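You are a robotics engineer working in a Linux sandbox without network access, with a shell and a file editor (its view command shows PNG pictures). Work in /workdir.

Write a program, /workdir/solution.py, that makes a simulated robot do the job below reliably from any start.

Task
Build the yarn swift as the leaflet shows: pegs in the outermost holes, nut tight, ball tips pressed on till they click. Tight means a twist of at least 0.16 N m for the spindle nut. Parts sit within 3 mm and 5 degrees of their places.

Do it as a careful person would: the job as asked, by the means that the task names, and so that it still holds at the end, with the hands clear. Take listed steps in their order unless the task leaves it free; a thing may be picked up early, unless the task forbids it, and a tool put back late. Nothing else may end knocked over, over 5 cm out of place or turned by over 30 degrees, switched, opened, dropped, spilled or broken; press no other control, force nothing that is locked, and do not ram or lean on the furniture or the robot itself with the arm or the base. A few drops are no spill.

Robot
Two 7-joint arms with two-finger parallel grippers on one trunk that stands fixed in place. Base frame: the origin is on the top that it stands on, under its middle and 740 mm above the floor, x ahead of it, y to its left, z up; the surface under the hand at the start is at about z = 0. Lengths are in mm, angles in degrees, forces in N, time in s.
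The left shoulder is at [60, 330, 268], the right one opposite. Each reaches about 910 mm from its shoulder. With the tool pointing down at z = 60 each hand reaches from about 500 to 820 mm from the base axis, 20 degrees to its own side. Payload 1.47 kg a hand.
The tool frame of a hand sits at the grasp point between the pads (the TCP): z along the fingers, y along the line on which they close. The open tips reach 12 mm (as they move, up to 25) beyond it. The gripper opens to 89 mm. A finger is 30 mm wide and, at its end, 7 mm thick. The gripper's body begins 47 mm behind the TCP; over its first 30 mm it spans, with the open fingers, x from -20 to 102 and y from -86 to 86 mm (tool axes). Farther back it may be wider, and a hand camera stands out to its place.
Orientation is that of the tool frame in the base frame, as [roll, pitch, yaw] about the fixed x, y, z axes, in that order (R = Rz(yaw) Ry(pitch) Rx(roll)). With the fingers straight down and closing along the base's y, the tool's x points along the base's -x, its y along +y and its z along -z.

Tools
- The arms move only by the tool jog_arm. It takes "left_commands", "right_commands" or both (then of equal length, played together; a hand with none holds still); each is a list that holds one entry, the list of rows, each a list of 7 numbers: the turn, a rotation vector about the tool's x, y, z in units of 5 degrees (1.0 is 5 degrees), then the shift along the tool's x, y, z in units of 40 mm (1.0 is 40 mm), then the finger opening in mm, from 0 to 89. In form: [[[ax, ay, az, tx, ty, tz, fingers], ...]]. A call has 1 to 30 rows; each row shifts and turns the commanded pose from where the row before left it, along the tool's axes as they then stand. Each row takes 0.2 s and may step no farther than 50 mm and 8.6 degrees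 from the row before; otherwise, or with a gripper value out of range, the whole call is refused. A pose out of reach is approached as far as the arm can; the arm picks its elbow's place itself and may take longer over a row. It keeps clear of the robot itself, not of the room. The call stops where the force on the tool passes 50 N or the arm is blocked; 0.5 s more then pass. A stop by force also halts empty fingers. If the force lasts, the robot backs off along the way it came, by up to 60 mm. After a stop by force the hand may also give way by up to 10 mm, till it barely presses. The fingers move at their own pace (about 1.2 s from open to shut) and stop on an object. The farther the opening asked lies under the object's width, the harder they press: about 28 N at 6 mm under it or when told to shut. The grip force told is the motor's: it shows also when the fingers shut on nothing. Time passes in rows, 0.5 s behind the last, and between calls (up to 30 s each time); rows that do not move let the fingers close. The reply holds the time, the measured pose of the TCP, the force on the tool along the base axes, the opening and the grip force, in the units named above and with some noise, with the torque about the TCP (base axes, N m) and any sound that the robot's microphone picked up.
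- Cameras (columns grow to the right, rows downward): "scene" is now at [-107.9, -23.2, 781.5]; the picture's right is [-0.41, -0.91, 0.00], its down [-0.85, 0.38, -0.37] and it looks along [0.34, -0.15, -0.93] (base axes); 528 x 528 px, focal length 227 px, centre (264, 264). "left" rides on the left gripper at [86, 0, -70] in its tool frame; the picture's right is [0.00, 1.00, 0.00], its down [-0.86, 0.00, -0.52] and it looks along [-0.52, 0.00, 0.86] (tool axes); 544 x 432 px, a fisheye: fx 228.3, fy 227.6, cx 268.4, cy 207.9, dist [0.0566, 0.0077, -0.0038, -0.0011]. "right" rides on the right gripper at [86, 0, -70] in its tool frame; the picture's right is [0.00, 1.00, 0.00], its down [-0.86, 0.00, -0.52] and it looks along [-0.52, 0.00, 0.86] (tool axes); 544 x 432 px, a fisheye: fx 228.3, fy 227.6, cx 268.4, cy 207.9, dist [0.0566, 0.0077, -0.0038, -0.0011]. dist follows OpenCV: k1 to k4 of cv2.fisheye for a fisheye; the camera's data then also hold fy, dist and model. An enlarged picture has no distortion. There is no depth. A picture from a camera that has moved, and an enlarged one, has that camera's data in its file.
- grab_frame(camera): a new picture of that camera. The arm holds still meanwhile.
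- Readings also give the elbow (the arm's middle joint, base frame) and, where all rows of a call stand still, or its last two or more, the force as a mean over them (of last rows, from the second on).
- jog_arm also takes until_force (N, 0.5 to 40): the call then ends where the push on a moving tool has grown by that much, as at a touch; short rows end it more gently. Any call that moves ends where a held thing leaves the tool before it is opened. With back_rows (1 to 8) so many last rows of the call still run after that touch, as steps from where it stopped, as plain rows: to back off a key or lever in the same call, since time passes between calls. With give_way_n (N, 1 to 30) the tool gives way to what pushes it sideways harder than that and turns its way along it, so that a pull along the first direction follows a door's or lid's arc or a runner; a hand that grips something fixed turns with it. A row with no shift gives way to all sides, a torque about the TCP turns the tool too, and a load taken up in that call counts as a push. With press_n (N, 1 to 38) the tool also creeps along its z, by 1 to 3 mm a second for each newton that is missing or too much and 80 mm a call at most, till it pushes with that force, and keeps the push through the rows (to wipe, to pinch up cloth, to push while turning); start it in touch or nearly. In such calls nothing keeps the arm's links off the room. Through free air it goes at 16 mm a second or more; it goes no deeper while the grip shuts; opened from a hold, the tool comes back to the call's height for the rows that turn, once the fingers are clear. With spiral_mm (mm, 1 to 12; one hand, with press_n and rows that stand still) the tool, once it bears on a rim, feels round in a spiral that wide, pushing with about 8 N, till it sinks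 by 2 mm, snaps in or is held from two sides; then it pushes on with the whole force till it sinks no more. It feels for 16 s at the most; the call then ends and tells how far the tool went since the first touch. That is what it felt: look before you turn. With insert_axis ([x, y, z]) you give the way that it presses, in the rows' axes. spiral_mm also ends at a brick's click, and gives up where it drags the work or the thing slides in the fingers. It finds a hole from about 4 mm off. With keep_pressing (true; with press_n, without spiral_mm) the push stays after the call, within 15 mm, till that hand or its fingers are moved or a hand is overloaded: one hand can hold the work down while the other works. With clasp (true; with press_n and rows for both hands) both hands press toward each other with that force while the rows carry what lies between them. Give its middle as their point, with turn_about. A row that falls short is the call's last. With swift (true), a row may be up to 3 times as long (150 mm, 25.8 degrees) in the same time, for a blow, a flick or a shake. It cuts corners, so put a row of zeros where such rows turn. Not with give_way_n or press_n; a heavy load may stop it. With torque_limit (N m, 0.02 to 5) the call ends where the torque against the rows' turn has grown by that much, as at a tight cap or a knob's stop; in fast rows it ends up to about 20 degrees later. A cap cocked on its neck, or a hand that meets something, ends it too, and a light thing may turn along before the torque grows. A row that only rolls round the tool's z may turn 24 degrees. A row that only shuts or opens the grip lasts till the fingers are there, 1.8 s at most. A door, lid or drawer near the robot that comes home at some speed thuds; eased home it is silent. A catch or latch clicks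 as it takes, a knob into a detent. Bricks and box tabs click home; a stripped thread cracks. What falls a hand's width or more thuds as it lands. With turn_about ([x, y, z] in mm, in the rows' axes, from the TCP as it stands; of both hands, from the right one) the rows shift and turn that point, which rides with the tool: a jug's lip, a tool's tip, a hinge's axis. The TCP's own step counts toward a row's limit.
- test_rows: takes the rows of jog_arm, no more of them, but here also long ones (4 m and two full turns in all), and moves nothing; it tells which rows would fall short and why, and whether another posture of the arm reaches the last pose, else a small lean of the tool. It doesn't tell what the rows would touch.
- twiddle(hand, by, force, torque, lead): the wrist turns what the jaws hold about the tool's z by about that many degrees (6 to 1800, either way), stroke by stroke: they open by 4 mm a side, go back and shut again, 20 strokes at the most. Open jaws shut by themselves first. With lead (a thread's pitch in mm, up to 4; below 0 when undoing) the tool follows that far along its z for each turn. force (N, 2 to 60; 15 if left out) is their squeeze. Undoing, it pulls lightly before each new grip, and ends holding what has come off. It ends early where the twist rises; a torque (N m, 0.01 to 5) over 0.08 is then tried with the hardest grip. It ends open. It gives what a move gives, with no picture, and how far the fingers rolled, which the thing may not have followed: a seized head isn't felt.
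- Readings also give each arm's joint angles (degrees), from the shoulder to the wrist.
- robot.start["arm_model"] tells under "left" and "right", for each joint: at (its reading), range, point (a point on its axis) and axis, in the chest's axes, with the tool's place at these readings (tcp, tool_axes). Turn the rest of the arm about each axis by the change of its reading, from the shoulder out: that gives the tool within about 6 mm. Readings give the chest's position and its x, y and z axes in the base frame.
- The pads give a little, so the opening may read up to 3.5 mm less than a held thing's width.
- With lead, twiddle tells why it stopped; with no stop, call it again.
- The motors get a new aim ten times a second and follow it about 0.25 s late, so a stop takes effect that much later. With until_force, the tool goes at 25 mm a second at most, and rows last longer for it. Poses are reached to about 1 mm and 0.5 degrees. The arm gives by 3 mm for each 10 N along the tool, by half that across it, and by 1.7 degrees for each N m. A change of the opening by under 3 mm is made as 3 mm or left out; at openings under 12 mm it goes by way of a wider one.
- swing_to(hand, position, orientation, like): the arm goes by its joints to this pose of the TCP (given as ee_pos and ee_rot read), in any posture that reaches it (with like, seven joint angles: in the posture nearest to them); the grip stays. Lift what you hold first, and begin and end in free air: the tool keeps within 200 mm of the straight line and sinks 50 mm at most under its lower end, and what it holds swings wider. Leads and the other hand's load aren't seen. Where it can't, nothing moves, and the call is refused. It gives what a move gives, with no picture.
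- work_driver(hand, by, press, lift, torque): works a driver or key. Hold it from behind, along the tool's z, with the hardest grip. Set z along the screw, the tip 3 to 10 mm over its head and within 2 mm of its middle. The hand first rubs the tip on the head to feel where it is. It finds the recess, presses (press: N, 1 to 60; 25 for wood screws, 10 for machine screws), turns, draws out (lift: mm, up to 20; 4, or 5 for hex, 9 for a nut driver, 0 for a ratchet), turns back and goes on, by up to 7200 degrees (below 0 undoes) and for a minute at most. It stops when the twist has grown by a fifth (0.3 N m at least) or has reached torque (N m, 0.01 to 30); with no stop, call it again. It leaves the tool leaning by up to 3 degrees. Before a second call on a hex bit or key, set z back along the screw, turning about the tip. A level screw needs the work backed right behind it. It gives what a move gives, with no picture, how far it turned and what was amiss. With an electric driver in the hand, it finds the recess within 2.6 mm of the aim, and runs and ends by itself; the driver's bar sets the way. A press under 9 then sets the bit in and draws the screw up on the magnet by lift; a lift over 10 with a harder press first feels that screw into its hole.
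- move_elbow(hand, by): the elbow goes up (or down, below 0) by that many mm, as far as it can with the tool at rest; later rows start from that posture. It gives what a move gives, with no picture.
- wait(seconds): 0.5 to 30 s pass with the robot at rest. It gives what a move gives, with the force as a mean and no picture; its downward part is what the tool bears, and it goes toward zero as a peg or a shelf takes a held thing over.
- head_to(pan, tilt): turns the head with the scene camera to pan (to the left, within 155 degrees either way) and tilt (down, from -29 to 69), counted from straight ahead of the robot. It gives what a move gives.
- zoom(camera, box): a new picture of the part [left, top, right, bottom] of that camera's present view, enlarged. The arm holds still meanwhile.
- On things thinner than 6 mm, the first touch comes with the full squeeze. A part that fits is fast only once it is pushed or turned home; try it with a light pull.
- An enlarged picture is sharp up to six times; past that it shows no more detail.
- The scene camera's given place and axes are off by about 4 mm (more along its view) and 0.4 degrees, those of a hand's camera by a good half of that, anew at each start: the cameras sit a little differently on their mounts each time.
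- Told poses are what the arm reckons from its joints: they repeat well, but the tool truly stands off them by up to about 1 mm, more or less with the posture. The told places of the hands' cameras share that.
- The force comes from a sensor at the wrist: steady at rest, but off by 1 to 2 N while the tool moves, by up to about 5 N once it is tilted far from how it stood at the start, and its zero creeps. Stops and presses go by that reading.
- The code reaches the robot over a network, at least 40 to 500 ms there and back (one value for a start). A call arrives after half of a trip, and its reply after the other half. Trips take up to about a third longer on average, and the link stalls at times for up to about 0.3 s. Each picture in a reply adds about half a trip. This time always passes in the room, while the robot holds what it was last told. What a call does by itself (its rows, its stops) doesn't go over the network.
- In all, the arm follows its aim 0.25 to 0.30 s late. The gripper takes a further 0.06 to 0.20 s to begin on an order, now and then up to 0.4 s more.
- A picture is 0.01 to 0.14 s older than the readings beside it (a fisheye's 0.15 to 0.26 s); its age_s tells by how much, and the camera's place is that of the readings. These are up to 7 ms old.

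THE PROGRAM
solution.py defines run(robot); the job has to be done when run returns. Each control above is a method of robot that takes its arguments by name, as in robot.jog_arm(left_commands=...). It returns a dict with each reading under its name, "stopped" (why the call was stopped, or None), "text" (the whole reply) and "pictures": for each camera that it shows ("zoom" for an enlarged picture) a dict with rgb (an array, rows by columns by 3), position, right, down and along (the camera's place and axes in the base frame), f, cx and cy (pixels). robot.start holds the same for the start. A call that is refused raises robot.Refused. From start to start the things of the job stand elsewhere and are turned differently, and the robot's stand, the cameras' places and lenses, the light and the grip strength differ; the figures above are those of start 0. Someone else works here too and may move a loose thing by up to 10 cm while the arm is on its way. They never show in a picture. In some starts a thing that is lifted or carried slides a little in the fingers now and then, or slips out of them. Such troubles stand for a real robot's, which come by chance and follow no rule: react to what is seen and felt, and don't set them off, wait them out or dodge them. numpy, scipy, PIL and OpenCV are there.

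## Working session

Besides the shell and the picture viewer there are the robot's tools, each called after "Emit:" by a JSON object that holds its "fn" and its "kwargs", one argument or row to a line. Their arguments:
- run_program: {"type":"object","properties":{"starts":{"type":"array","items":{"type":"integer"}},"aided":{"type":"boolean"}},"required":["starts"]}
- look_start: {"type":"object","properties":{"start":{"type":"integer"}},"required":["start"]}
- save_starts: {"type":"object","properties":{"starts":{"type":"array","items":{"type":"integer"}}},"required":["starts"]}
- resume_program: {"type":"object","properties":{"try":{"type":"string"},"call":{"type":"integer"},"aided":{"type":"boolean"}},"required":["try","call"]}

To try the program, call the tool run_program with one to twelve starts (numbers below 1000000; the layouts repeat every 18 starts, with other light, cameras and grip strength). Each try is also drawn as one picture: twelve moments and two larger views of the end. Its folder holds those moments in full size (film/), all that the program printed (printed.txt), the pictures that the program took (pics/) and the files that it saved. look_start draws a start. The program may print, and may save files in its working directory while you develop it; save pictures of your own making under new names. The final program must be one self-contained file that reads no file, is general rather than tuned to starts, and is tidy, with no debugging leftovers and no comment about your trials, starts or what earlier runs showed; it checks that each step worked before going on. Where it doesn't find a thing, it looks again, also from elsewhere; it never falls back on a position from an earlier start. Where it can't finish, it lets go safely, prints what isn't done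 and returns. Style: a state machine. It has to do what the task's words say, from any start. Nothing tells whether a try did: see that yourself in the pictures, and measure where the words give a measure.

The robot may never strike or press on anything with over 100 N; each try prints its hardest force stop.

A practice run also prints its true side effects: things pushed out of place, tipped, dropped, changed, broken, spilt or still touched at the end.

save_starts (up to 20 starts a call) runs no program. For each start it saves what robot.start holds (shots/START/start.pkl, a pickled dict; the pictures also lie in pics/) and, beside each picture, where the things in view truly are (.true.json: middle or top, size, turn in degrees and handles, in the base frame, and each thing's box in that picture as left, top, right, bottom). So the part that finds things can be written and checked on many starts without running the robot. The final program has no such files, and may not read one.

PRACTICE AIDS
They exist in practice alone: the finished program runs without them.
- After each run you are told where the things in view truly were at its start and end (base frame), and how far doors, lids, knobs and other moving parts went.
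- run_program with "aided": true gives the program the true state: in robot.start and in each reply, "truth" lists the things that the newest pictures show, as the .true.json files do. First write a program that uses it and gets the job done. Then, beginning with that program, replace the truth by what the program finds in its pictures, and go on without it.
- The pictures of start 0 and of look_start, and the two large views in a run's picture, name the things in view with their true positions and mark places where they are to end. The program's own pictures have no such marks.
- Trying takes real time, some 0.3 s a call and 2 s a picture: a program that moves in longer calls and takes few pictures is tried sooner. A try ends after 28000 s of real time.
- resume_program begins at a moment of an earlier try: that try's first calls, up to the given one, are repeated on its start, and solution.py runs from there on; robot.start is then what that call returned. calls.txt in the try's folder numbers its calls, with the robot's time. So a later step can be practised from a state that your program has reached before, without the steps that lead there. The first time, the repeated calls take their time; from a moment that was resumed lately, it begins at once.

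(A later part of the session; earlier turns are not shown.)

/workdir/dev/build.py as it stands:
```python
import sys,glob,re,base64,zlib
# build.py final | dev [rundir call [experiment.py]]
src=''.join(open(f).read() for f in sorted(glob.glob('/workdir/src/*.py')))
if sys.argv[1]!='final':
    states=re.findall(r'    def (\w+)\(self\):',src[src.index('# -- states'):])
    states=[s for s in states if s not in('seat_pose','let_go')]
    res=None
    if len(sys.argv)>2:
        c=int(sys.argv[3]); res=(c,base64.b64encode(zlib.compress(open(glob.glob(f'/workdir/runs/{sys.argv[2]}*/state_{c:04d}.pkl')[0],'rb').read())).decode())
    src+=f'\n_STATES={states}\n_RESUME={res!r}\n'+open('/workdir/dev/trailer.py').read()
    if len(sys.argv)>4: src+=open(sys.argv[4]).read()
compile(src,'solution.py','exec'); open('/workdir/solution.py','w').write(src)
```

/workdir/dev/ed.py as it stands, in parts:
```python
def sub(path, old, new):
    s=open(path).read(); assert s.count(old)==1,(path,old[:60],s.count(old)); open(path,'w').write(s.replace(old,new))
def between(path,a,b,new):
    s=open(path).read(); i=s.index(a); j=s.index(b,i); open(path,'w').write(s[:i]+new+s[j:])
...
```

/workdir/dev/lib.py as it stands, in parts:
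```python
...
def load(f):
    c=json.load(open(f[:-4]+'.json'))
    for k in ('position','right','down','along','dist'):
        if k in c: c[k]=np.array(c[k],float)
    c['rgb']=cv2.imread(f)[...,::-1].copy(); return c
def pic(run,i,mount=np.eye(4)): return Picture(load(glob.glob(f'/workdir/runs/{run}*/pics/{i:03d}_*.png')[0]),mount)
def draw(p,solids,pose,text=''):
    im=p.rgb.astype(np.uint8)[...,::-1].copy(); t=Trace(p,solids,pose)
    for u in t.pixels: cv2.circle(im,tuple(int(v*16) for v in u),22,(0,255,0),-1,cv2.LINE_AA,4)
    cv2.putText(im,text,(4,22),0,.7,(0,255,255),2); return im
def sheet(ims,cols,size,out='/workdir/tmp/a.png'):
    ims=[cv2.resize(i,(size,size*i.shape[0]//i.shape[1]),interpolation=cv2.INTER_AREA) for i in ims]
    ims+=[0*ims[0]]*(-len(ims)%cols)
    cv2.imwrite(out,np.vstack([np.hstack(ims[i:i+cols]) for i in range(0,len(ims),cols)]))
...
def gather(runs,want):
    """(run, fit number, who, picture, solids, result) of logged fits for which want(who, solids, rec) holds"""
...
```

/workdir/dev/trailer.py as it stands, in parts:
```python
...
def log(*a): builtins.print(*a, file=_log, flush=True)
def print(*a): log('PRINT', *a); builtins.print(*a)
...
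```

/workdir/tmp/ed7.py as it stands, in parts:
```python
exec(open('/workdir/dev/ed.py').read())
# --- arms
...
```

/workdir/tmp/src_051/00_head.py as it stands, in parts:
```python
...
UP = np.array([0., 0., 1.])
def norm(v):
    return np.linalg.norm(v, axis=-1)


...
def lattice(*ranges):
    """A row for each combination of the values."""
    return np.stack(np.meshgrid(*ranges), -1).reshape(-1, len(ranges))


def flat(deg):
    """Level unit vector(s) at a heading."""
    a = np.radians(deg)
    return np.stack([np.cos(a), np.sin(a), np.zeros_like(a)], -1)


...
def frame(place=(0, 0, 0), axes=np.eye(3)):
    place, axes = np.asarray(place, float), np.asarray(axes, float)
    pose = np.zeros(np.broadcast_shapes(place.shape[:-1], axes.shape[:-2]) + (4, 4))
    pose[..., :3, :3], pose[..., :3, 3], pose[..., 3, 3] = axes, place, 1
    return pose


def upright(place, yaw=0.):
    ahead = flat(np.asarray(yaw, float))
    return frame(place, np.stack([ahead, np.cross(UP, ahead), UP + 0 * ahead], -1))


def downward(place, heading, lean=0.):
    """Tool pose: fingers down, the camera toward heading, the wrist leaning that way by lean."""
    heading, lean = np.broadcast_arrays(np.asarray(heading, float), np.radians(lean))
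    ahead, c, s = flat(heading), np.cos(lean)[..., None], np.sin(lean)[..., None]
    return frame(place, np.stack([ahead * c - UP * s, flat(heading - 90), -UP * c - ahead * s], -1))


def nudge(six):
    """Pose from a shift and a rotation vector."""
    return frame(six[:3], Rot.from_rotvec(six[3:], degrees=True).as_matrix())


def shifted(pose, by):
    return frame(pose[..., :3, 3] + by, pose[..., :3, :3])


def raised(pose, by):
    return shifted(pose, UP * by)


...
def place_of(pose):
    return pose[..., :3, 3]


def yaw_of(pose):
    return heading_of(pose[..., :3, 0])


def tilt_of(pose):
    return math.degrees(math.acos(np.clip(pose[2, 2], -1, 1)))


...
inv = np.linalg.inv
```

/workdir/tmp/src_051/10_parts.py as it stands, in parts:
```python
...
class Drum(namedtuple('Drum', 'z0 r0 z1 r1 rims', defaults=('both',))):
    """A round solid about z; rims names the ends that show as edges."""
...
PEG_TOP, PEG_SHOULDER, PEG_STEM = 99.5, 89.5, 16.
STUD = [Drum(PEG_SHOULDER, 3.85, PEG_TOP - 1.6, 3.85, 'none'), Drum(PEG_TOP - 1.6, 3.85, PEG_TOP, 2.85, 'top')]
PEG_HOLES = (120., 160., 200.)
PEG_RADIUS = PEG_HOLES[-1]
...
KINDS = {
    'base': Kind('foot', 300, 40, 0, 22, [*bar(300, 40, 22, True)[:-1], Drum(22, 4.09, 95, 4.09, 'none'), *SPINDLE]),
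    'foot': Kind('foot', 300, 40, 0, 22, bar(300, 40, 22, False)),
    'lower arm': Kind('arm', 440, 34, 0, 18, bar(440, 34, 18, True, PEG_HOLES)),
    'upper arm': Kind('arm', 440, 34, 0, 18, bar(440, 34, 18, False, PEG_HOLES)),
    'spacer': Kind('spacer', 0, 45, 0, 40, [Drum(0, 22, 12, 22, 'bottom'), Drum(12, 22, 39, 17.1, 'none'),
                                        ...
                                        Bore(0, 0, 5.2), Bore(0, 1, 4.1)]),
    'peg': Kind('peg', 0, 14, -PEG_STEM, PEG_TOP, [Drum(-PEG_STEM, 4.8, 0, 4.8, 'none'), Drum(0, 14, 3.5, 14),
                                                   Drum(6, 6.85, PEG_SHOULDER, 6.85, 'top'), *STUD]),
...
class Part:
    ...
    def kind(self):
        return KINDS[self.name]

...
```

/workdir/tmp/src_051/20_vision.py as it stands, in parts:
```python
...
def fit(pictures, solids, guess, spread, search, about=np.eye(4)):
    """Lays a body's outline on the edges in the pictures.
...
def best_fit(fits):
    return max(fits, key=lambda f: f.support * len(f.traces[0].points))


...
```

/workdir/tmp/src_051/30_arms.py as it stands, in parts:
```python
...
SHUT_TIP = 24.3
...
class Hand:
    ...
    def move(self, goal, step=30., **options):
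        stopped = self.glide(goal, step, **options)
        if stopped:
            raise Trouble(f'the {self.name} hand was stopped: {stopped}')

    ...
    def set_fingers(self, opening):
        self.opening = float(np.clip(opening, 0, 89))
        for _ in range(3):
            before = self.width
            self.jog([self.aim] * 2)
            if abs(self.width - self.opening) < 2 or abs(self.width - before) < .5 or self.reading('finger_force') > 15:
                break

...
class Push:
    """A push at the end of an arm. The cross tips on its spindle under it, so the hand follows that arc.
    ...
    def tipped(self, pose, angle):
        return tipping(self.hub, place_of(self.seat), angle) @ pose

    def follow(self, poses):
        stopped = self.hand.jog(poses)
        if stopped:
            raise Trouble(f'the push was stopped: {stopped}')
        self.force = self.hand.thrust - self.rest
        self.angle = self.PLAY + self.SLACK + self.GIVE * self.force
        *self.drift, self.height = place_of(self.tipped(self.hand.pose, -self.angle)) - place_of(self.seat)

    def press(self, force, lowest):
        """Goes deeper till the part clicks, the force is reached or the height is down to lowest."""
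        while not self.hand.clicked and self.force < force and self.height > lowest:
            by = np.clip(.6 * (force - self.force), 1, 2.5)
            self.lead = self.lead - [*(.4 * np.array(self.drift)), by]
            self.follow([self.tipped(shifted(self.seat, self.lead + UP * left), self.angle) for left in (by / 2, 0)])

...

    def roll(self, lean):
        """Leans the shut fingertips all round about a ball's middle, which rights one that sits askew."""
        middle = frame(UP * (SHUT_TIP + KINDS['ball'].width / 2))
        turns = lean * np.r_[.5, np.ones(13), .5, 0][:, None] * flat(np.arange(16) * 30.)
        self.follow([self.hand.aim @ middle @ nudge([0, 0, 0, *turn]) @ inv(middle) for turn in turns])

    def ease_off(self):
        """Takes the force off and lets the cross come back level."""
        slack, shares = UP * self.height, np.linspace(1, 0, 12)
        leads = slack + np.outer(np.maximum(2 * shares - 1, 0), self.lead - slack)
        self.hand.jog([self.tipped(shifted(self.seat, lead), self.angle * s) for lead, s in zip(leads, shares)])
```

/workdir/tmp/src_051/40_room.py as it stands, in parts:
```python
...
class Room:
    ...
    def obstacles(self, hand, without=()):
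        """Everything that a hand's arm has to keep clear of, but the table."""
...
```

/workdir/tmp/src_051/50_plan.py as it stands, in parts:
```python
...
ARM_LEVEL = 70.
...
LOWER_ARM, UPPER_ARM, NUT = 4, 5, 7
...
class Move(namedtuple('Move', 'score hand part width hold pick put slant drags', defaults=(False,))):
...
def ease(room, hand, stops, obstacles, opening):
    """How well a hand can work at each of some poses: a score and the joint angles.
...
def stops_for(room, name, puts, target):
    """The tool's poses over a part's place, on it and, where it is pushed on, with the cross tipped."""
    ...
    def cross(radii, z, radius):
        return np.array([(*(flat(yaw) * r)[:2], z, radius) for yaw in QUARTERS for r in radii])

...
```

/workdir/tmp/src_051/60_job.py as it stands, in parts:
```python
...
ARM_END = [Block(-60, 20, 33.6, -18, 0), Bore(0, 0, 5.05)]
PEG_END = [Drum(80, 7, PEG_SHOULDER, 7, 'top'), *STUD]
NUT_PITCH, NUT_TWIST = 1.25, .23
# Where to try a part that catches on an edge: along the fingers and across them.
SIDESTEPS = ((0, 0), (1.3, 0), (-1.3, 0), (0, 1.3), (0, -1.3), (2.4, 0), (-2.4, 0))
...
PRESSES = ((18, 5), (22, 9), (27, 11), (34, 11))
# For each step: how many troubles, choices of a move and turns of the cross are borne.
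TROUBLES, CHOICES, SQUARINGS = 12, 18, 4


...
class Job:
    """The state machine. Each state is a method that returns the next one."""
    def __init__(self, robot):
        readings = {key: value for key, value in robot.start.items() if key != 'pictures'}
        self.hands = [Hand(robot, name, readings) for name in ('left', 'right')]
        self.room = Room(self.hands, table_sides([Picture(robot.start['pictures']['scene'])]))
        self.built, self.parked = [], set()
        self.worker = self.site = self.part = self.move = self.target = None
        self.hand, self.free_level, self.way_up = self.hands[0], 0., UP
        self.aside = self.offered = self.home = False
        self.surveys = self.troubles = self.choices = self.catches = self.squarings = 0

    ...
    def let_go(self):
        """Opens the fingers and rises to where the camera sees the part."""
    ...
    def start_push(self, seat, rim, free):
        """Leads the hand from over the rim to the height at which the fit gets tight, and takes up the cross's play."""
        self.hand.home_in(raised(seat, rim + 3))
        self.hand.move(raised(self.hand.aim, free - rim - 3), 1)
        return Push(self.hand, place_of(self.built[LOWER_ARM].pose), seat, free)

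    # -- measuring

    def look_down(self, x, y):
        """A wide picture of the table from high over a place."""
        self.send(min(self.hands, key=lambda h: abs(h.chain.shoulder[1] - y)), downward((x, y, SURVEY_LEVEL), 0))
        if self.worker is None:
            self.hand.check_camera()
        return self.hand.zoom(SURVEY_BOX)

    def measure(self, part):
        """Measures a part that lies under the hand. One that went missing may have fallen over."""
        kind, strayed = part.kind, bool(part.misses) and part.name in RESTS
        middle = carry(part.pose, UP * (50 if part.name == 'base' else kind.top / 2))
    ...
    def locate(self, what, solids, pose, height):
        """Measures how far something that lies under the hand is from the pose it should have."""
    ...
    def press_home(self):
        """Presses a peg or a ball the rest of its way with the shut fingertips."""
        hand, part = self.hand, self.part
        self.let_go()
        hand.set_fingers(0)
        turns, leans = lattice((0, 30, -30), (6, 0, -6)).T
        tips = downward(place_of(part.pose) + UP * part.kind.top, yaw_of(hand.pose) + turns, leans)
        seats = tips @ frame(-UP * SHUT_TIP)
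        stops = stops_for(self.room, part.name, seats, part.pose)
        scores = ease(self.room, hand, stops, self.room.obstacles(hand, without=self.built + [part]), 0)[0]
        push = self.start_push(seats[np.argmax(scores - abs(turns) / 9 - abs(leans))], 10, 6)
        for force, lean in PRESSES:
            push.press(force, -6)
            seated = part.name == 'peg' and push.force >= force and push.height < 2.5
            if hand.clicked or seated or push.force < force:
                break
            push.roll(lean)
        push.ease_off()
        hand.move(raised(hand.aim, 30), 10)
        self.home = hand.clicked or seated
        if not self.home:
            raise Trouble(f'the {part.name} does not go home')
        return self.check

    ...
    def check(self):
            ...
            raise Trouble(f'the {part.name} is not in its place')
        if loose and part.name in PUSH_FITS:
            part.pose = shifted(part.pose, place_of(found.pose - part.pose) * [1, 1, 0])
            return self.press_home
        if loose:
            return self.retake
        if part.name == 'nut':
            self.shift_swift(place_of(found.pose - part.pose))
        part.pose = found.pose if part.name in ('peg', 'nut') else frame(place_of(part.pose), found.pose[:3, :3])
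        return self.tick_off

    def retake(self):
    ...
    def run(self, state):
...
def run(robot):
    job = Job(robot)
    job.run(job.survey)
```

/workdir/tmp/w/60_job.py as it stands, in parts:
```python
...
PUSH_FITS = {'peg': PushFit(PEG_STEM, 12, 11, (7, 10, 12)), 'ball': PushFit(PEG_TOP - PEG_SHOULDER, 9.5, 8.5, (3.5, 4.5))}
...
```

View /workdir/tmp/a.png

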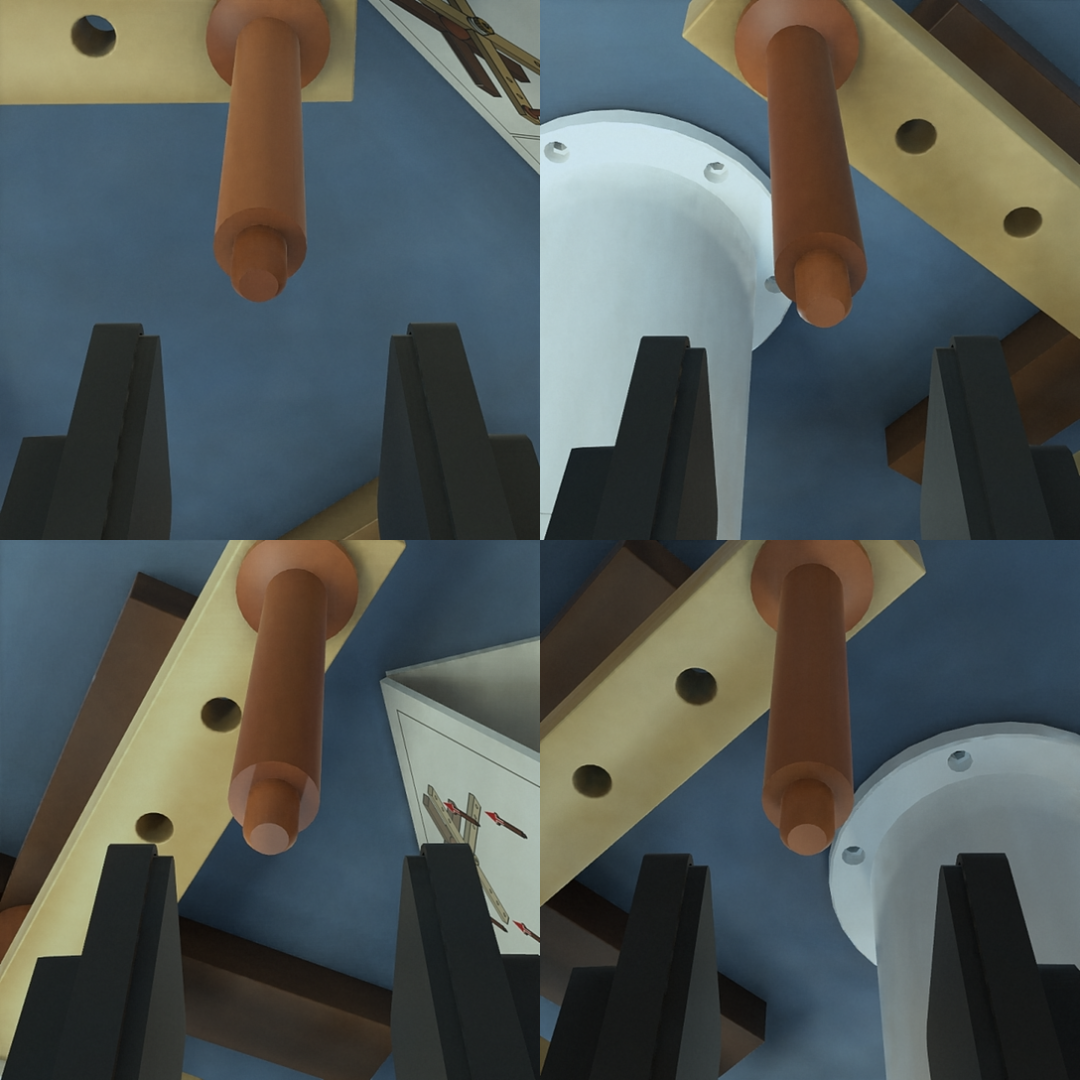

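```bash
cd /workdir; cat > tmp/tilt.py <<'E'
exec(open('dev/lib.py').read())
def lean_of(P,pose):
    top=frame(UP*(PEG_TOP-5))
    collar=fit([P],KINDS['peg'].solids[1:2],pose,(5,5,0,0,0,0),(12,12,0))
    d=place_of(inv(pose)@collar.pose)
    g=pose@top@nudge([0,0,0,*np.degrees(np.cross(d,UP)/(PEG_TOP-7))])@inv(top)
    f=fit([P],KINDS['peg'].solids[1:],g,(2,2,0,5,5,0),(0,0,0),top)
    return collar,f
if __name__=='__main__':
    r='053_start145'; M,B=pickle.load(open('tmp/m145.pkl','rb')); hub=np.array([270.,361,0]); ims=[]
    for i,az in ((415,-35),(478,145),(543,58),(601,-122)):
        P=pic(r,i,M); f=best_fit(fit([P],PEG_END,upright(hub+flat(a)*200+UP*88,a),(5,5,0,0,0,0),(15,15,0)) for a in az+np.arange(-8,9,2.))
        c,g=lean_of(P,f.pose); print(i,'top %.2f'%f.support,'collar %.2f'%c.support,place_of(inv(f.pose)@c.pose),'whole %.2f tilt %.1f'%(g.support,tilt_of(g.pose)))
        ims.append(draw(P,KINDS['peg'].solids[1:],g.pose,str(i)))
    sheet(ims,2,540)
    for d in sorted(sum([glob.glob(f'runs/{a}*') for a in ('042','048','051')],[])):
        out=[]
        for _,n,who,P,S,pose in gather([d],lambda who,S,r: who=='check' and len(S)==3 and S[0]==PEG_END[0]):
            c,g=lean_of(P,pose); out.append('%.2f %5.1f %5.1f | %.2f %.1f'%(c.support,*place_of(inv(pose)@c.pose)[:2],g.support,tilt_of(g.pose)))
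        print(d[5:],'  ||  '.join(out),flush=True)
E
time python3 tmp/tilt.py
```

```text
415 top 0.92 collar 0.75 [ 1.12 -0.05  0.  ] whole 0.96 tilt 0.7
478 top 0.74 collar 0.66 [-0.1   7.64  0.  ] whole 0.87 tilt 4.7
543 top 0.86 collar 0.73 [ 0.71 -5.26  0.  ] whole 0.93 tilt 3.4
601 top 0.92 collar 0.78 [ 0.81 -0.45  0.  ] whole 0.94 tilt 0.6
042_start88 0.75  -0.9  -1.8 | 0.96 1.3  ||  0.77   2.2  -2.1 | 0.96 1.9  ||  0.74   1.1  -1.4 | 0.93 1.2  ||  0.74   1.2   1.0 | 0.92 0.9
042_start89 0.77   1.0   1.6 | 0.97 1.2  ||  0.68  -0.3   0.9 | 0.97 0.5  ||  0.77   1.7  -1.7 | 0.94 1.5  ||  0.77  -0.3  -1.0 | 0.99 0.7
042_start90 0.77  -0.1  -0.8 | 0.93 0.6  ||  0.73   1.5   2.7 | 0.92 1.9  ||  0.78   0.3   0.4 | 0.94 0.2  ||  0.76   0.2  -1.4 | 0.95 0.9
042_start91 0.78   0.2  -0.7 | 0.94 0.5  ||  0.68   1.5   2.5 | 0.93 1.8  ||  0.78   1.0  -0.6 | 0.93 0.7  ||  0.76   1.2  -1.2 | 0.97 1.1
042_start92 0.75  -0.8   1.4 | 0.94 1.0  ||  0.65   0.0  -0.1 | 0.96 0.0  ||  0.79   1.1   0.2 | 0.95 0.6  ||  0.81  -0.3   1.3 | 0.91 0.8
042_start93 0.79  -0.1   0.5 | 0.96 0.4  ||  0.66   0.4   0.1 | 0.97 0.2  ||  0.80   1.2  -0.4 | 0.95 0.7  ||  0.78   0.4  -0.0 | 0.90 0.2
042_start94 0.78   0.4  -0.2 | 0.92 0.2  ||  0.76   0.1  -0.8 | 0.94 0.4  ||  0.81   0.0  -1.4 | 0.93 0.9  ||  0.79   0.7   1.9 | 0.91 1.3
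042_start95 0.78   1.4  -1.4 | 0.92 1.2  ||  0.71   0.9   0.3 | 0.89 0.6  ||  0.81   1.0  -0.0 | 0.95 0.6  ||  0.76   0.8  -1.1 | 0.95 0.9
042_start96 0.80   0.7  -0.2 | 0.94 0.4  ||  0.68   0.5  -2.2 | 0.94 1.4  ||  0.80   1.1   0.2 | 0.95 0.6  ||  0.76   1.4   1.2 | 0.91 1.1
042_start97 0.79   0.3  -0.4 | 0.93 0.4  ||  0.77   0.6   1.8 | 0.91 1.2  ||  0.76  -2.9   2.6 | 0.95 2.4  ||  0.72  -0.1  -2.9 | 0.93 1.8
042_start98 0.75  -0.2  -0.8 | 0.93 0.5  ||  0.76   1.4  -0.4 | 0.89 0.8  ||  0.78   0.4  -1.5 | 0.91 1.0  ||  0.73   0.5   1.6 | 0.95 1.0
042_start99 0.79   2.4  -0.5 | 0.90 1.4  ||  0.75  -1.0  -2.8 | 0.93 1.9  ||  0.78   0.9  -1.1 | 0.93 0.9  ||  0.75   1.1   0.7 | 0.91 0.8
048_start100 0.80  -0.9  -2.5 | 0.94 1.7  ||  0.77  -0.6  -1.9 | 0.99 1.2  ||  0.79   1.4  -1.6 | 0.97 1.3  ||  0.69  -0.1   0.7 | 0.93 0.4
048_start101 0.82   0.3  -2.3 | 0.93 1.5  ||  0.75   0.1   0.0 | 0.91 0.1  ||  0.71  -3.6   5.2 | 0.93 4.1  ||  0.78   1.0  -1.0 | 0.91 0.9
048_start102 0.72   0.7  -1.9 | 0.90 1.3  ||  0.78   0.1  -0.1 | 0.94 0.1  ||  0.78   0.2   0.3 | 0.92 0.2  ||  0.74   0.4  -0.6 | 0.89 0.5
048_start103 0.75   0.0   0.0 | 0.94 0.0  ||  0.74   0.6   0.7 | 0.94 0.6  ||  0.76   1.6  -1.5 | 0.90 1.3  ||  0.77   0.2  -0.4 | 0.93 0.2
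048_start104 0.78   1.2  -1.1 | 0.96 1.0  ||  0.73   0.8   0.6 | 0.90 0.6  ||  0.80   1.1  -1.5 | 0.93 1.2  ||  0.74  -0.2  -1.4 | 0.93 0.9
048_start105 0.79   1.1  -0.7 | 0.97 0.8  ||  0.78   1.2   1.1 | 0.95 1.0  ||  0.80   0.5  -0.4 | 0.93 0.4  ||  0.72  -0.1  -1.9 | 0.89 1.2
048_start106 0.79   3.7   0.2 | 0.94 2.2  ||  0.74   0.0  -1.0 | 0.96 0.6  ||  0.71   0.3  -0.8 | 0.89 0.6  ||  0.76  -0.5   1.2 | 0.90 0.8
048_start107 0.77   0.4   0.3 | 0.95 0.4  ||  0.70  -0.1   0.1 | 0.96 0.1  ||  0.78   0.1  -0.1 | 0.92 0.1  ||  0.79   1.1  -0.6 | 0.94 0.7
048_start108 0.78  -0.0  -1.2 | 0.92 0.8  ||  0.79   0.7   1.9 | 0.94 1.3  ||  0.79   1.1   0.4 | 0.94 0.7  ||  0.78   0.4  -1.0 | 0.94 0.7
048_start109 0.81   0.3  -1.7 | 0.93 1.2  ||  0.77   1.6   1.7 | 0.92 1.4  ||  0.74  -0.2  -0.2 | 0.94 0.2  ||  0.75   0.8  -1.7 | 0.89 1.1
048_start110 0.79   0.1  -1.3 | 0.92 0.9  ||  0.79   0.1   0.2 | 0.93 0.1  ||  0.77   1.0  -0.2 | 0.93 0.6  ||  0.72   0.5  -1.7 | 0.95 1.1
048_start111 0.77   0.1   0.4 | 0.91 0.3  ||  0.74  -0.3   0.2 | 0.97 0.2  ||  0.74   0.6  -0.3 | 0.93 0.4  ||  0.78   0.7  -0.9 | 0.92 0.7
051_start118 0.77   0.3  -0.2 | 0.92 0.2  ||  0.78  -0.5  -1.5 | 0.99 1.0  ||  0.78   1.4  -1.3 | 0.94 1.2  ||  0.72  -0.4   1.3 | 0.96 0.9
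051_start120 0.79  -0.1  -0.0 | 0.96 0.1  ||  0.69  -2.6   1.4 | 0.90 1.7  ||  0.78  -0.4  -0.2 | 0.93 0.3  ||  0.75   0.5  -1.2 | 0.94 0.9
051_start124 0.76  -0.2   0.2 | 0.93 0.2  ||  0.71   0.2  -0.2 | 0.94 0.2  ||  0.77   0.5  -0.4 | 0.92 0.4  ||  0.78  -0.3   2.6 | 0.93 1.6
051_start125 0.80   0.3  -0.5 | 0.93 0.4  ||  0.73   0.1   0.0 | 0.96 0.1  ||  0.80  -1.7   0.2 | 0.92 1.1  ||  0.78   1.2   0.4 | 0.93 0.8
051_start126 0.78   0.2   0.0 | 0.95 0.0  ||  0.74   0.6  -1.4 | 0.95 0.9  ||  0.77   0.2  -2.2 | 0.91 1.4  ||  0.81   0.4   0.3 | 0.88 0.3
051_start127 0.78   0.2  -1.1 | 0.91 0.7  ||  0.70  -5.3   4.5 | 0.92 4.2  ||  0.77   0.1   0.2 | 0.94 0.1  ||  0.76  -0.2  -0.6 | 0.95 0.4
051_start128 0.79   2.7  -0.1 | 0.96 1.6  ||  0.69   0.0  -0.4 | 0.94 0.3  ||  0.78   1.1   1.6 | 0.99 1.3  ||  0.77   0.2   2.7 | 0.93 1.7
051_start129 0.78  -1.3   1.2 | 0.97 1.1  ||  0.67  -0.3   1.1 | 0.98 0.7  ||  0.74   1.4   0.0 | 0.94 0.8  ||  0.76   0.7  -0.8 | 0.93 0.6
051_start130 0.80  -0.7  -0.4 | 0.95 0.5  ||  0.68   0.5  -1.5 | 0.97 0.9  ||  0.77   0.2  -0.6 | 0.95 0.4  ||  0.76   0.7   1.3 | 0.91 0.9
051_start131 0.79  -0.3   0.3 | 0.95 0.2  ||  0.78   1.1  -0.6 | 0.91 0.7  ||  0.77   1.3  -1.7 | 0.94 1.3  ||  0.64  -2.6   6.1 | 0.86 4.1
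051_start132 0.75  -2.4  -3.4 | 0.97 2.7  ||  0.77  -3.5   3.2 | 0.91 2.9  ||  0.69  -0.1   0.4 | 0.95 0.3  ||  0.64  -2.6  -4.1 | 0.94 3.0
051_start133 0.77   1.1  -1.7 | 0.96 1.2  ||  0.71   0.6   1.6 | 0.92 1.1  ||  0.76  -0.0   0.5 | 0.95 0.3  ||  0.74  -5.0  -3.8 | 0.94 3.8
real	0m36.215s
user	0m29.841s
sys	0m5.920s
```

View /workdir/tmp/a.png

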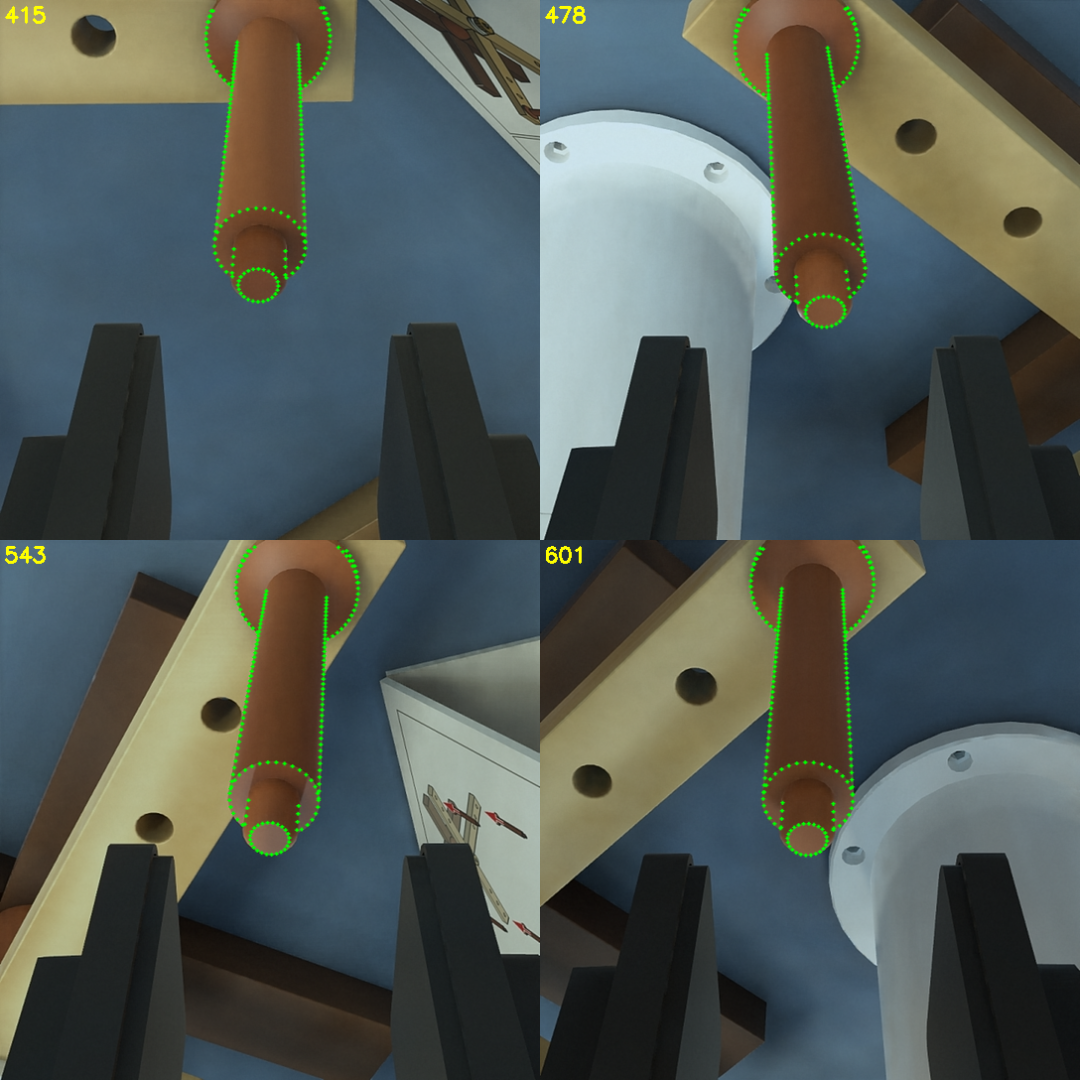

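```bash
cd /workdir; cat > tmp/ed1.py <<'E'
exec(open('/workdir/dev/ed.py').read())
sub(J,"PEG_END = [Drum(80, 7, PEG_SHOULDER, 7, 'top'), *STUD]\n","""PEG_END = [Drum(80, 7, PEG_SHOULDER, 7, 'top'), *STUD]
PEG_FOOT = [COLLAR, Drum(6, 6.85, 30, 6.85, 'none')]
""")
sub(P,"PEG_HOLES = (","COLLAR = Drum(0, 14, 3.5, 14)\nPEG_HOLES = (")
sub(P,"Drum(-PEG_STEM, 4.8, 0, 4.8, 'none'), Drum(0, 14, 3.5, 14),","Drum(-PEG_STEM, 4.8, 0, 4.8, 'none'), COLLAR,")
sub(J,"""# For each step: how many troubles, choices of a move and turns of the cross are borne.
TROUBLES, CHOICES, SQUARINGS = 12, 18, 4
""","""# For each step: how many troubles, choices of a move, turns of the cross and rightings of a peg are borne.
TROUBLES, CHOICES, SQUARINGS, RIGHTINGS = 12, 18, 4, 3
""")
sub(J,"self.surveys = self.troubles = self.choices = self.catches = self.squarings = 0","self.surveys = self.troubles = self.choices = self.catches = self.squarings = self.rightings = 0")
sub(J,"        self.troubles = self.choices = self.catches = self.squarings = 0","        self.troubles = self.choices = self.catches = self.squarings = self.rightings = 0")
sub(J,"""        return Push(self.hand, place_of(self.built[LOWER_ARM].pose), seat, free)
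""","""        return Push(self.hand, place_of(self.built[LOWER_ARM].pose), seat, free)

    def start_press(self, free):
        \"\"\"Starts a push with the shut fingertips on top of the present part.\"\"\"
        hand, part = self.hand, self.part
        self.let_go()
        hand.set_fingers(0)
        turns, leans = lattice((0, 30, -30), (6, 0, -6)).T
        tips = downward(place_of(part.pose) + UP * part.kind.top, yaw_of(hand.pose) + turns, leans)
        seats = tips @ frame(-UP * SHUT_TIP)
        stops = stops_for(self.room, part.name, seats, part.pose)
        scores = ease(self.room, hand, stops, self.room.obstacles(hand, without=self.built + [part]), 0)[0]
        return self.start_push(seats[np.argmax(scores - abs(turns) / 9 - abs(leans))], 10, free)
""")
between(J,"""        \"\"\"Presses a peg or a ball the rest of its way with the shut fingertips.\"\"\"
""","        for force, lean in PRESSES:","""        \"\"\"Presses a peg or a ball the rest of its way with the shut fingertips.\"\"\"
        hand, part, push = self.hand, self.part, self.start_press(6)
""")
sub(J,"""        part.pose = found.pose if part.name in ('peg', 'nut') else frame(place_of(part.pose), found.pose[:3, :3])
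        return self.tick_off
""","""        part.pose = found.pose if len(self.built) >= NUT else frame(place_of(part.pose), found.pose[:3, :3])
        return self.right_peg if part.name in PUSH_FITS else self.tick_off

    def right_peg(self):
        \"\"\"Looks whether a peg's top, or the ball on it, stands over the collar. If not, the fingertips lead it there.\"\"\"
        hand, part = self.hand, self.part
        self.rightings += 1
        if self.rightings > RIGHTINGS:
            print('a peg may still lean')
            return self.tick_off
        shift = self.locate('collar', PEG_FOOT, frame((*place_of(part.pose)[:2], ARM_LEVEL + 18)), 5)
        if norm(shift) < 2.5:
            return self.tick_off
        push, hand.clicked = self.start_press(1), False
        push.press(PRESSES[0][0], -6)
        push.lead_aside(shift)
        push.ease_off()
        hand.move(raised(hand.aim, 30), 10)
        part.pose = shifted(part.pose, shift)
        return self.check
""")
sub(A,"""    def roll(self, lean):""","""    def lead_aside(self, by):
        \"\"\"Takes the top of a peg along sideways. The push keeps the cross from turning with it.\"\"\"
        self.seat = shifted(self.seat, by)
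        self.follow([self.tipped(shifted(self.seat, self.lead - by * s), self.angle) for s in np.linspace(1, 0, 9)])

    def roll(self, lean):""")
E
python3 tmp/ed1.py; cat dev/ed.py; grep -n "def press_home" -A18 src/60_job.py; for s in 127 132; do grep -E "^STATE (check|tick_off)" runs/051_start$s/log.txt | grep -E "peg|ball"; done
```

```text
def sub(path, old, new):
    s=open(path).read(); assert s.count(old)==1,(path,old[:60],s.count(old)); open(path,'w').write(s.replace(old,new))
def between(path,a,b,new):
    s=open(path).read(); i=s.index(a); j=s.index(b,i); open(path,'w').write(s[:i]+new+s[j:])
H,P,V,A,R,L,J=[f'/workdir/src/{n}.py' for n in '00_head 10_parts 20_vision 30_arms 40_room 50_plan 60_job'.split()]
506:    def press_home(self):
507-        """Presses a peg or a ball the rest of its way with the shut fingertips."""
508-        hand, part, push = self.hand, self.part, self.start_press(6)
509-        for force, lean in PRESSES:
510-            push.press(force, -6)
511-            seated = part.name == 'peg' and push.force >= force and push.height < 2.5
512-            if hand.clicked or seated or push.force < force:
513-                break
514-            push.roll(lean)
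515-        push.ease_off()
516-        hand.move(raised(hand.aim, 30), 10)
517-        self.home = hand.clicked or seated
518-        if not self.home:
519-            raise Trouble(f'the {part.name} does not go home')
520-        return self.check
521-
522-    def calibrate(self):
523-        """Measures the base from several sides, which also corrects the place of the hand's camera."""
524-        hand, base = self.hand, self.part
STATE check call 342 built 8 peg
STATE tick_off call 345 built 8 peg
STATE check call 396 built 9 peg
STATE tick_off call 399 built 9 peg
STATE check call 459 built 10 peg
STATE tick_off call 462 built 10 peg
STATE check call 516 built 11 peg
STATE tick_off call 519 built 11 peg
STATE check call 571 built 12 ball
STATE tick_off call 574 built 12 ball
STATE check call 611 built 13 ball
STATE tick_off call 614 built 13 ball
STATE check call 663 built 14 ball
STATE tick_off call 666 built 14 ball
STATE check call 709 built 15 ball
STATE tick_off call 712 built 15 ball
STATE check call 300 built 8 peg
STATE tick_off call 303 built 8 peg
STATE check call 360 built 9 peg
STATE tick_off call 363 built 9 peg
STATE check call 418 built 10 peg
STATE tick_off call 421 built 10 peg
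STATE check call 472 built 11 peg
STATE tick_off call 475 built 11 peg
STATE check call 527 built 12 ball
STATE tick_off call 530 built 12 ball
STATE check call 576 built 13 ball
STATE tick_off call 579 built 13 ball
STATE check call 634 built 14 ball
STATE tick_off call 637 built 14 ball
STATE check call 690 built 15 ball
STATE tick_off call 693 built 15 ball
```

```bash
cd /workdir; cat > tmp/e.py <<'E'

def experiment(job, name):
    job.rightings = 0
    for h in job.hands: h.shortfalls = getattr(h, 'shortfalls', [])
    loc = Job.locate
    def locate(self, what, *a):
        r = loc(self, what, *a)
        if what == 'collar':
            log('LEAN', r, 'truth', [(t.get('name'), t.get('centre'), t.get('tilt')) for t in self.hand.readings.get('truth', []) if t.get('centre') and t['centre'][2] > 120 and norm(np.array(t['centre'][:2]) - place_of(self.part.pose)[:2]) < 30])
        return r
    Job.locate = locate
    job.run(getattr(job, name))
E
python3 dev/build.py dev 051_start132 300 tmp/e.py
```

```text
(no output)
```

Emit:
{"fn": "resume_program", "kwargs": {
  "try": "051_start132",
  "call": 300,
  "aided": true
}}

```text
start 132: the program ran to its end; ended at 1248 s after 456 calls; force stops 0; side effects: none; picture: runs/055_start132/film.png
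truly, at the start (base frame, mm): 
truly, at the end (base frame, mm): swift base middle [281.0, -303.0, 58.0], turned -44.0 degrees; cross foot middle [280.0, -303.0, 11.0], turned 46.0 degrees; spacer column middle [280.0, -303.0, 42.0], turned -52.0 degrees; bearing ring middle [281.0, -302.0, 92.0], turned -9.0 degrees; swift arm middle [281.0, -303.0, 79.0], turned -46.0 degrees; swift arm middle [281.0, -303.0, 79.0], turned 44.0 degrees; yarn peg middle [138.0, -442.0, 130.0], turned -90.0 degrees; yarn peg middle [142.0, -160.0, 130.0], turned 29.0 degrees; yarn peg middle [425.0, -164.0, 130.0], turned -16.0 degrees; yarn peg middle [421.0, -446.0, 130.0], turned -75.0 degrees; spindle nut middle [281.0, -303.0, 105.0], turned 64.0 degrees; ball tip middle [139.0, -443.0, 190.0], turned 34.0 degrees; ball tip middle [425.0, -164.0, 189.0], turned 86.0 degrees; ball tip middle [142.0, -160.0, 189.0], turned 126.0 degrees; ball tip middle [421.0, -446.0, 189.0], turned 27.0 degrees
The yarn swift is built.
```

```bash
cd /workdir; grep -E "LEAN|STATE right_peg|TROUBLE" runs/055_start132/log.txt; awk '/STATE right_peg/{c++} c==1' runs/055_start132/log.txt | head -50 | cut -c1-170
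```

```text
STATE right_peg call 303 built 8 peg
LEAN [-3.2 -2.5  0. ] truth [('yarn peg', [423.0, -441.0, 130.0], 3)]
STATE right_peg call 324 built 8 peg
LEAN [-0.4  0.1  0. ] truth [('yarn peg', [421.0, -442.0, 129.0], 0)]
STATE right_peg call 380 built 9 peg
LEAN [-1.8 -2.1  0. ] truth [('yarn peg', [137.0, -163.0, 130.0], 2)]
STATE right_peg call 402 built 9 peg
LEAN [-0.8  0.7  0. ] truth [('yarn peg', [137.0, -165.0, 130.0], 1)]
STATE right_peg call 458 built 10 peg
LEAN [-0.2  0.5  0. ] truth [('yarn peg', [419.0, -160.0, 129.0], 0)]
STATE right_peg call 517 built 11 peg
LEAN [-2.3 -0.9  0. ] truth [('yarn peg', [141.0, -443.0, 130.0], 2)]
STATE right_peg call 569 built 12 ball
LEAN [ 0.7 -0.1  0. ] truth [('yarn peg', [421.0, -443.0, 130.0], 0), ('ball tip', [421.0, -443.0, 189.0], 1)]
STATE right_peg call 621 built 13 ball
LEAN [-1.5  2.2  0. ] truth [('yarn peg', [140.0, -161.0, 130.0], 1), ('ball tip', [141.0, -162.0, 190.0], 1)]
STATE right_peg call 645 built 13 ball
LEAN [-0.2  0.5  0. ] truth [('yarn peg', [141.0, -160.0, 130.0], 0), ('ball tip', [141.0, -160.0, 189.0], 0)]
STATE right_peg call 698 built 14 ball
LEAN [0.  0.5 0. ] truth [('yarn peg', [422.0, -163.0, 130.0], 0), ('ball tip', [422.0, -163.0, 189.0], 1)]
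STATE right_peg call 751 built 15 ball
LEAN [0.1 0.2 0. ] truth [('yarn peg', [138.0, -442.0, 130.0], 0), ('ball tip', [139.0, -443.0, 190.0], 5)]
STATE right_peg call 303 built 8 peg
  fit 2 best_fit sup 0.87 n 107 at [ 421.3 -441.2   88. ] d [-3.2 -2.5  0. ] [0. 0. 0.]
  fit 3 best_fit sup 0.87 n 107 at [ 421.3 -441.2   88. ] d [-3.2 -2.5  0. ] [0. 0. 0.]
  fit 4 best_fit sup 0.87 n 107 at [ 421.3 -441.2   88. ] d [-3.2 -2.5  0. ] [0. 0. 0.]
LEAN [-3.2 -2.5  0. ] truth [('yarn peg', [423.0, -441.0, 130.0], 3)]
  305 629s jog_a r 2  [ 425.2 -440.5  237.7] [-179.7    0.   -14.1] F [0.6 0.4 0.3] T [-5  9  0] w 25.9 0.1
  306 630s jog_a r 1  [ 425.2 -440.5  237.7] [-179.7    0.   -14.1] F [0.4 0.3 0.1] T [-5  6 -1] w 25.9 0.0
  307 632s jog_a r 2  [ 425.5 -440.3  236.6] [-179.7    0.   -14.1] F [0.5 0.5 0. ] T [-7  7 -1] w 0.0 22.5
  308 632s jog_a r 1  [ 425.  -438.8  232.3] [-179.8    0.1  -14. ] F [0.1 0.7 0.3] T [-11   1   0] w 0.0 22.5
  309 634s jog_a r 2  [ 424.4 -438.7  224.7] [-179.7    0.1  -14.1] F [0.4 0.6 0.1] T [-9  7 -1] w 0.0 22.6
  310 637s jog_a r 12  [ 424.6 -438.9  212.7] [-179.8    0.1  -14.1] F [0.1 0.8 0.2] T [-12   2  -1] w 0.0 22.4
  311 639s jog_a r 10  [ 431.8 -445.5  198.3] [-177.9    3.8  -14. ] F [-0.1  0.7  0.9] T [-10   0   0] w 0.0 22.9
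     push F 0.7 h 3.6 [-1.5  1.4] 
  312 640s jog_a r 2  [ 433.6 -447.8  194.4] [-177.2    4.4  -13.9] F [0.4 0.2 3.1] T [-12   1   0] w 0.0 22.4
     push F 2.9 h 0.7 [ 0.1 -0.7] 
  313 642s jog_a r 2  [ 434.7 -448.1  192.7] [-177.2    4.3  -13.9] F [0.4 0.4 6.1] T [-9  4  0] w 0.0 21.9
     push F 5.9 h 0.2 [ 0.7 -0.5] 
  314 643s jog_a r 2  [ 435.5 -448.6  191.2] [-177.1    4.4  -13.9] F [0.8 0.  8.7] T [-13   4   1] w 0.0 21.9
     push F 8.5 h -0.2 [ 1.1 -0.7] 
  315 644s jog_a r 2  [ 436.3 -448.6  189.8] [-177.2    4.7  -13.9] F [ 0.8  0.  12.3] T [-12   6   4] w 0.0 21.6
     push F 12.1 h -0.2 [ 1.3 -0.1] 
  316 645s jog_a r 2  [ 437.1 -449.8  188.2] [-176.9    4.9  -13.9] F [ 1.3 -0.6 15.2] T [-11   3   2] w 0.0 22.4
     push F 15.0 h -0.6 [ 1.6 -0.9] 
  317 646s jog_a r 2  [ 437.5 -449.9  186.9] [-176.7    4.8  -13.9] F [ 1.5 -0.9 17.6] T [-15   6   7] w 0.0 21.6
     push F 17.4 h -1.0 [ 1.7 -0.6] 
  318 647s jog_a r 2  [ 437.8 -450.2  186.2] [-176.8    5.1  -13.9] F [ 1.7 -1.6 19.4] T [-15   4   7] w 0.0 21.9
     push F 19.2 h -1.0 [ 1.7 -0.7] 
  319 650s jog_a r 9  [ 434.6 -452.9  185.3] [-176.5    5.1  -14.1] F [ 1.4 -0.6 19.1] T [-4  6  0] w 0.0 21.8
     push F 18.9 h -2.0 [ 2.  -0.7] 
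  320 653s jog_a r 12  [ 420.7 -441.4  209.9] [-179.8   -0.2  -14.3] F [0.2 0.8 0.6] T [-12   2  -1] w 0.0 21.9
  321 654s jog_a r 3  [ 420.5 -441.4  239.2] [-179.8   -0.1  -14.3] F [0.1 0.8 0.1] T [-11   3  -1] w 0.0 23.0
STATE check call 321 built 8 peg
  322 656s jog_a r 2  [ 420.6 -441.4  239.3] [-179.8   -0.1  -14.3] F [0.1 0.8 0. ] T [-12   2  -1] w 25.9 0.1
  323 657s jog_a r 1  [ 420.7 -441.4  237.8] [-179.8   -0.1  -14.3] F [ 0.1  0.9 -0.1] T [-13   1   0] w 25.9 0.0
  fit 5 check sup 0.95 n 69 at [ 421.8 -440.8   88. ] d [0.4 0.5 0. ] [0. 0. 0.]
```

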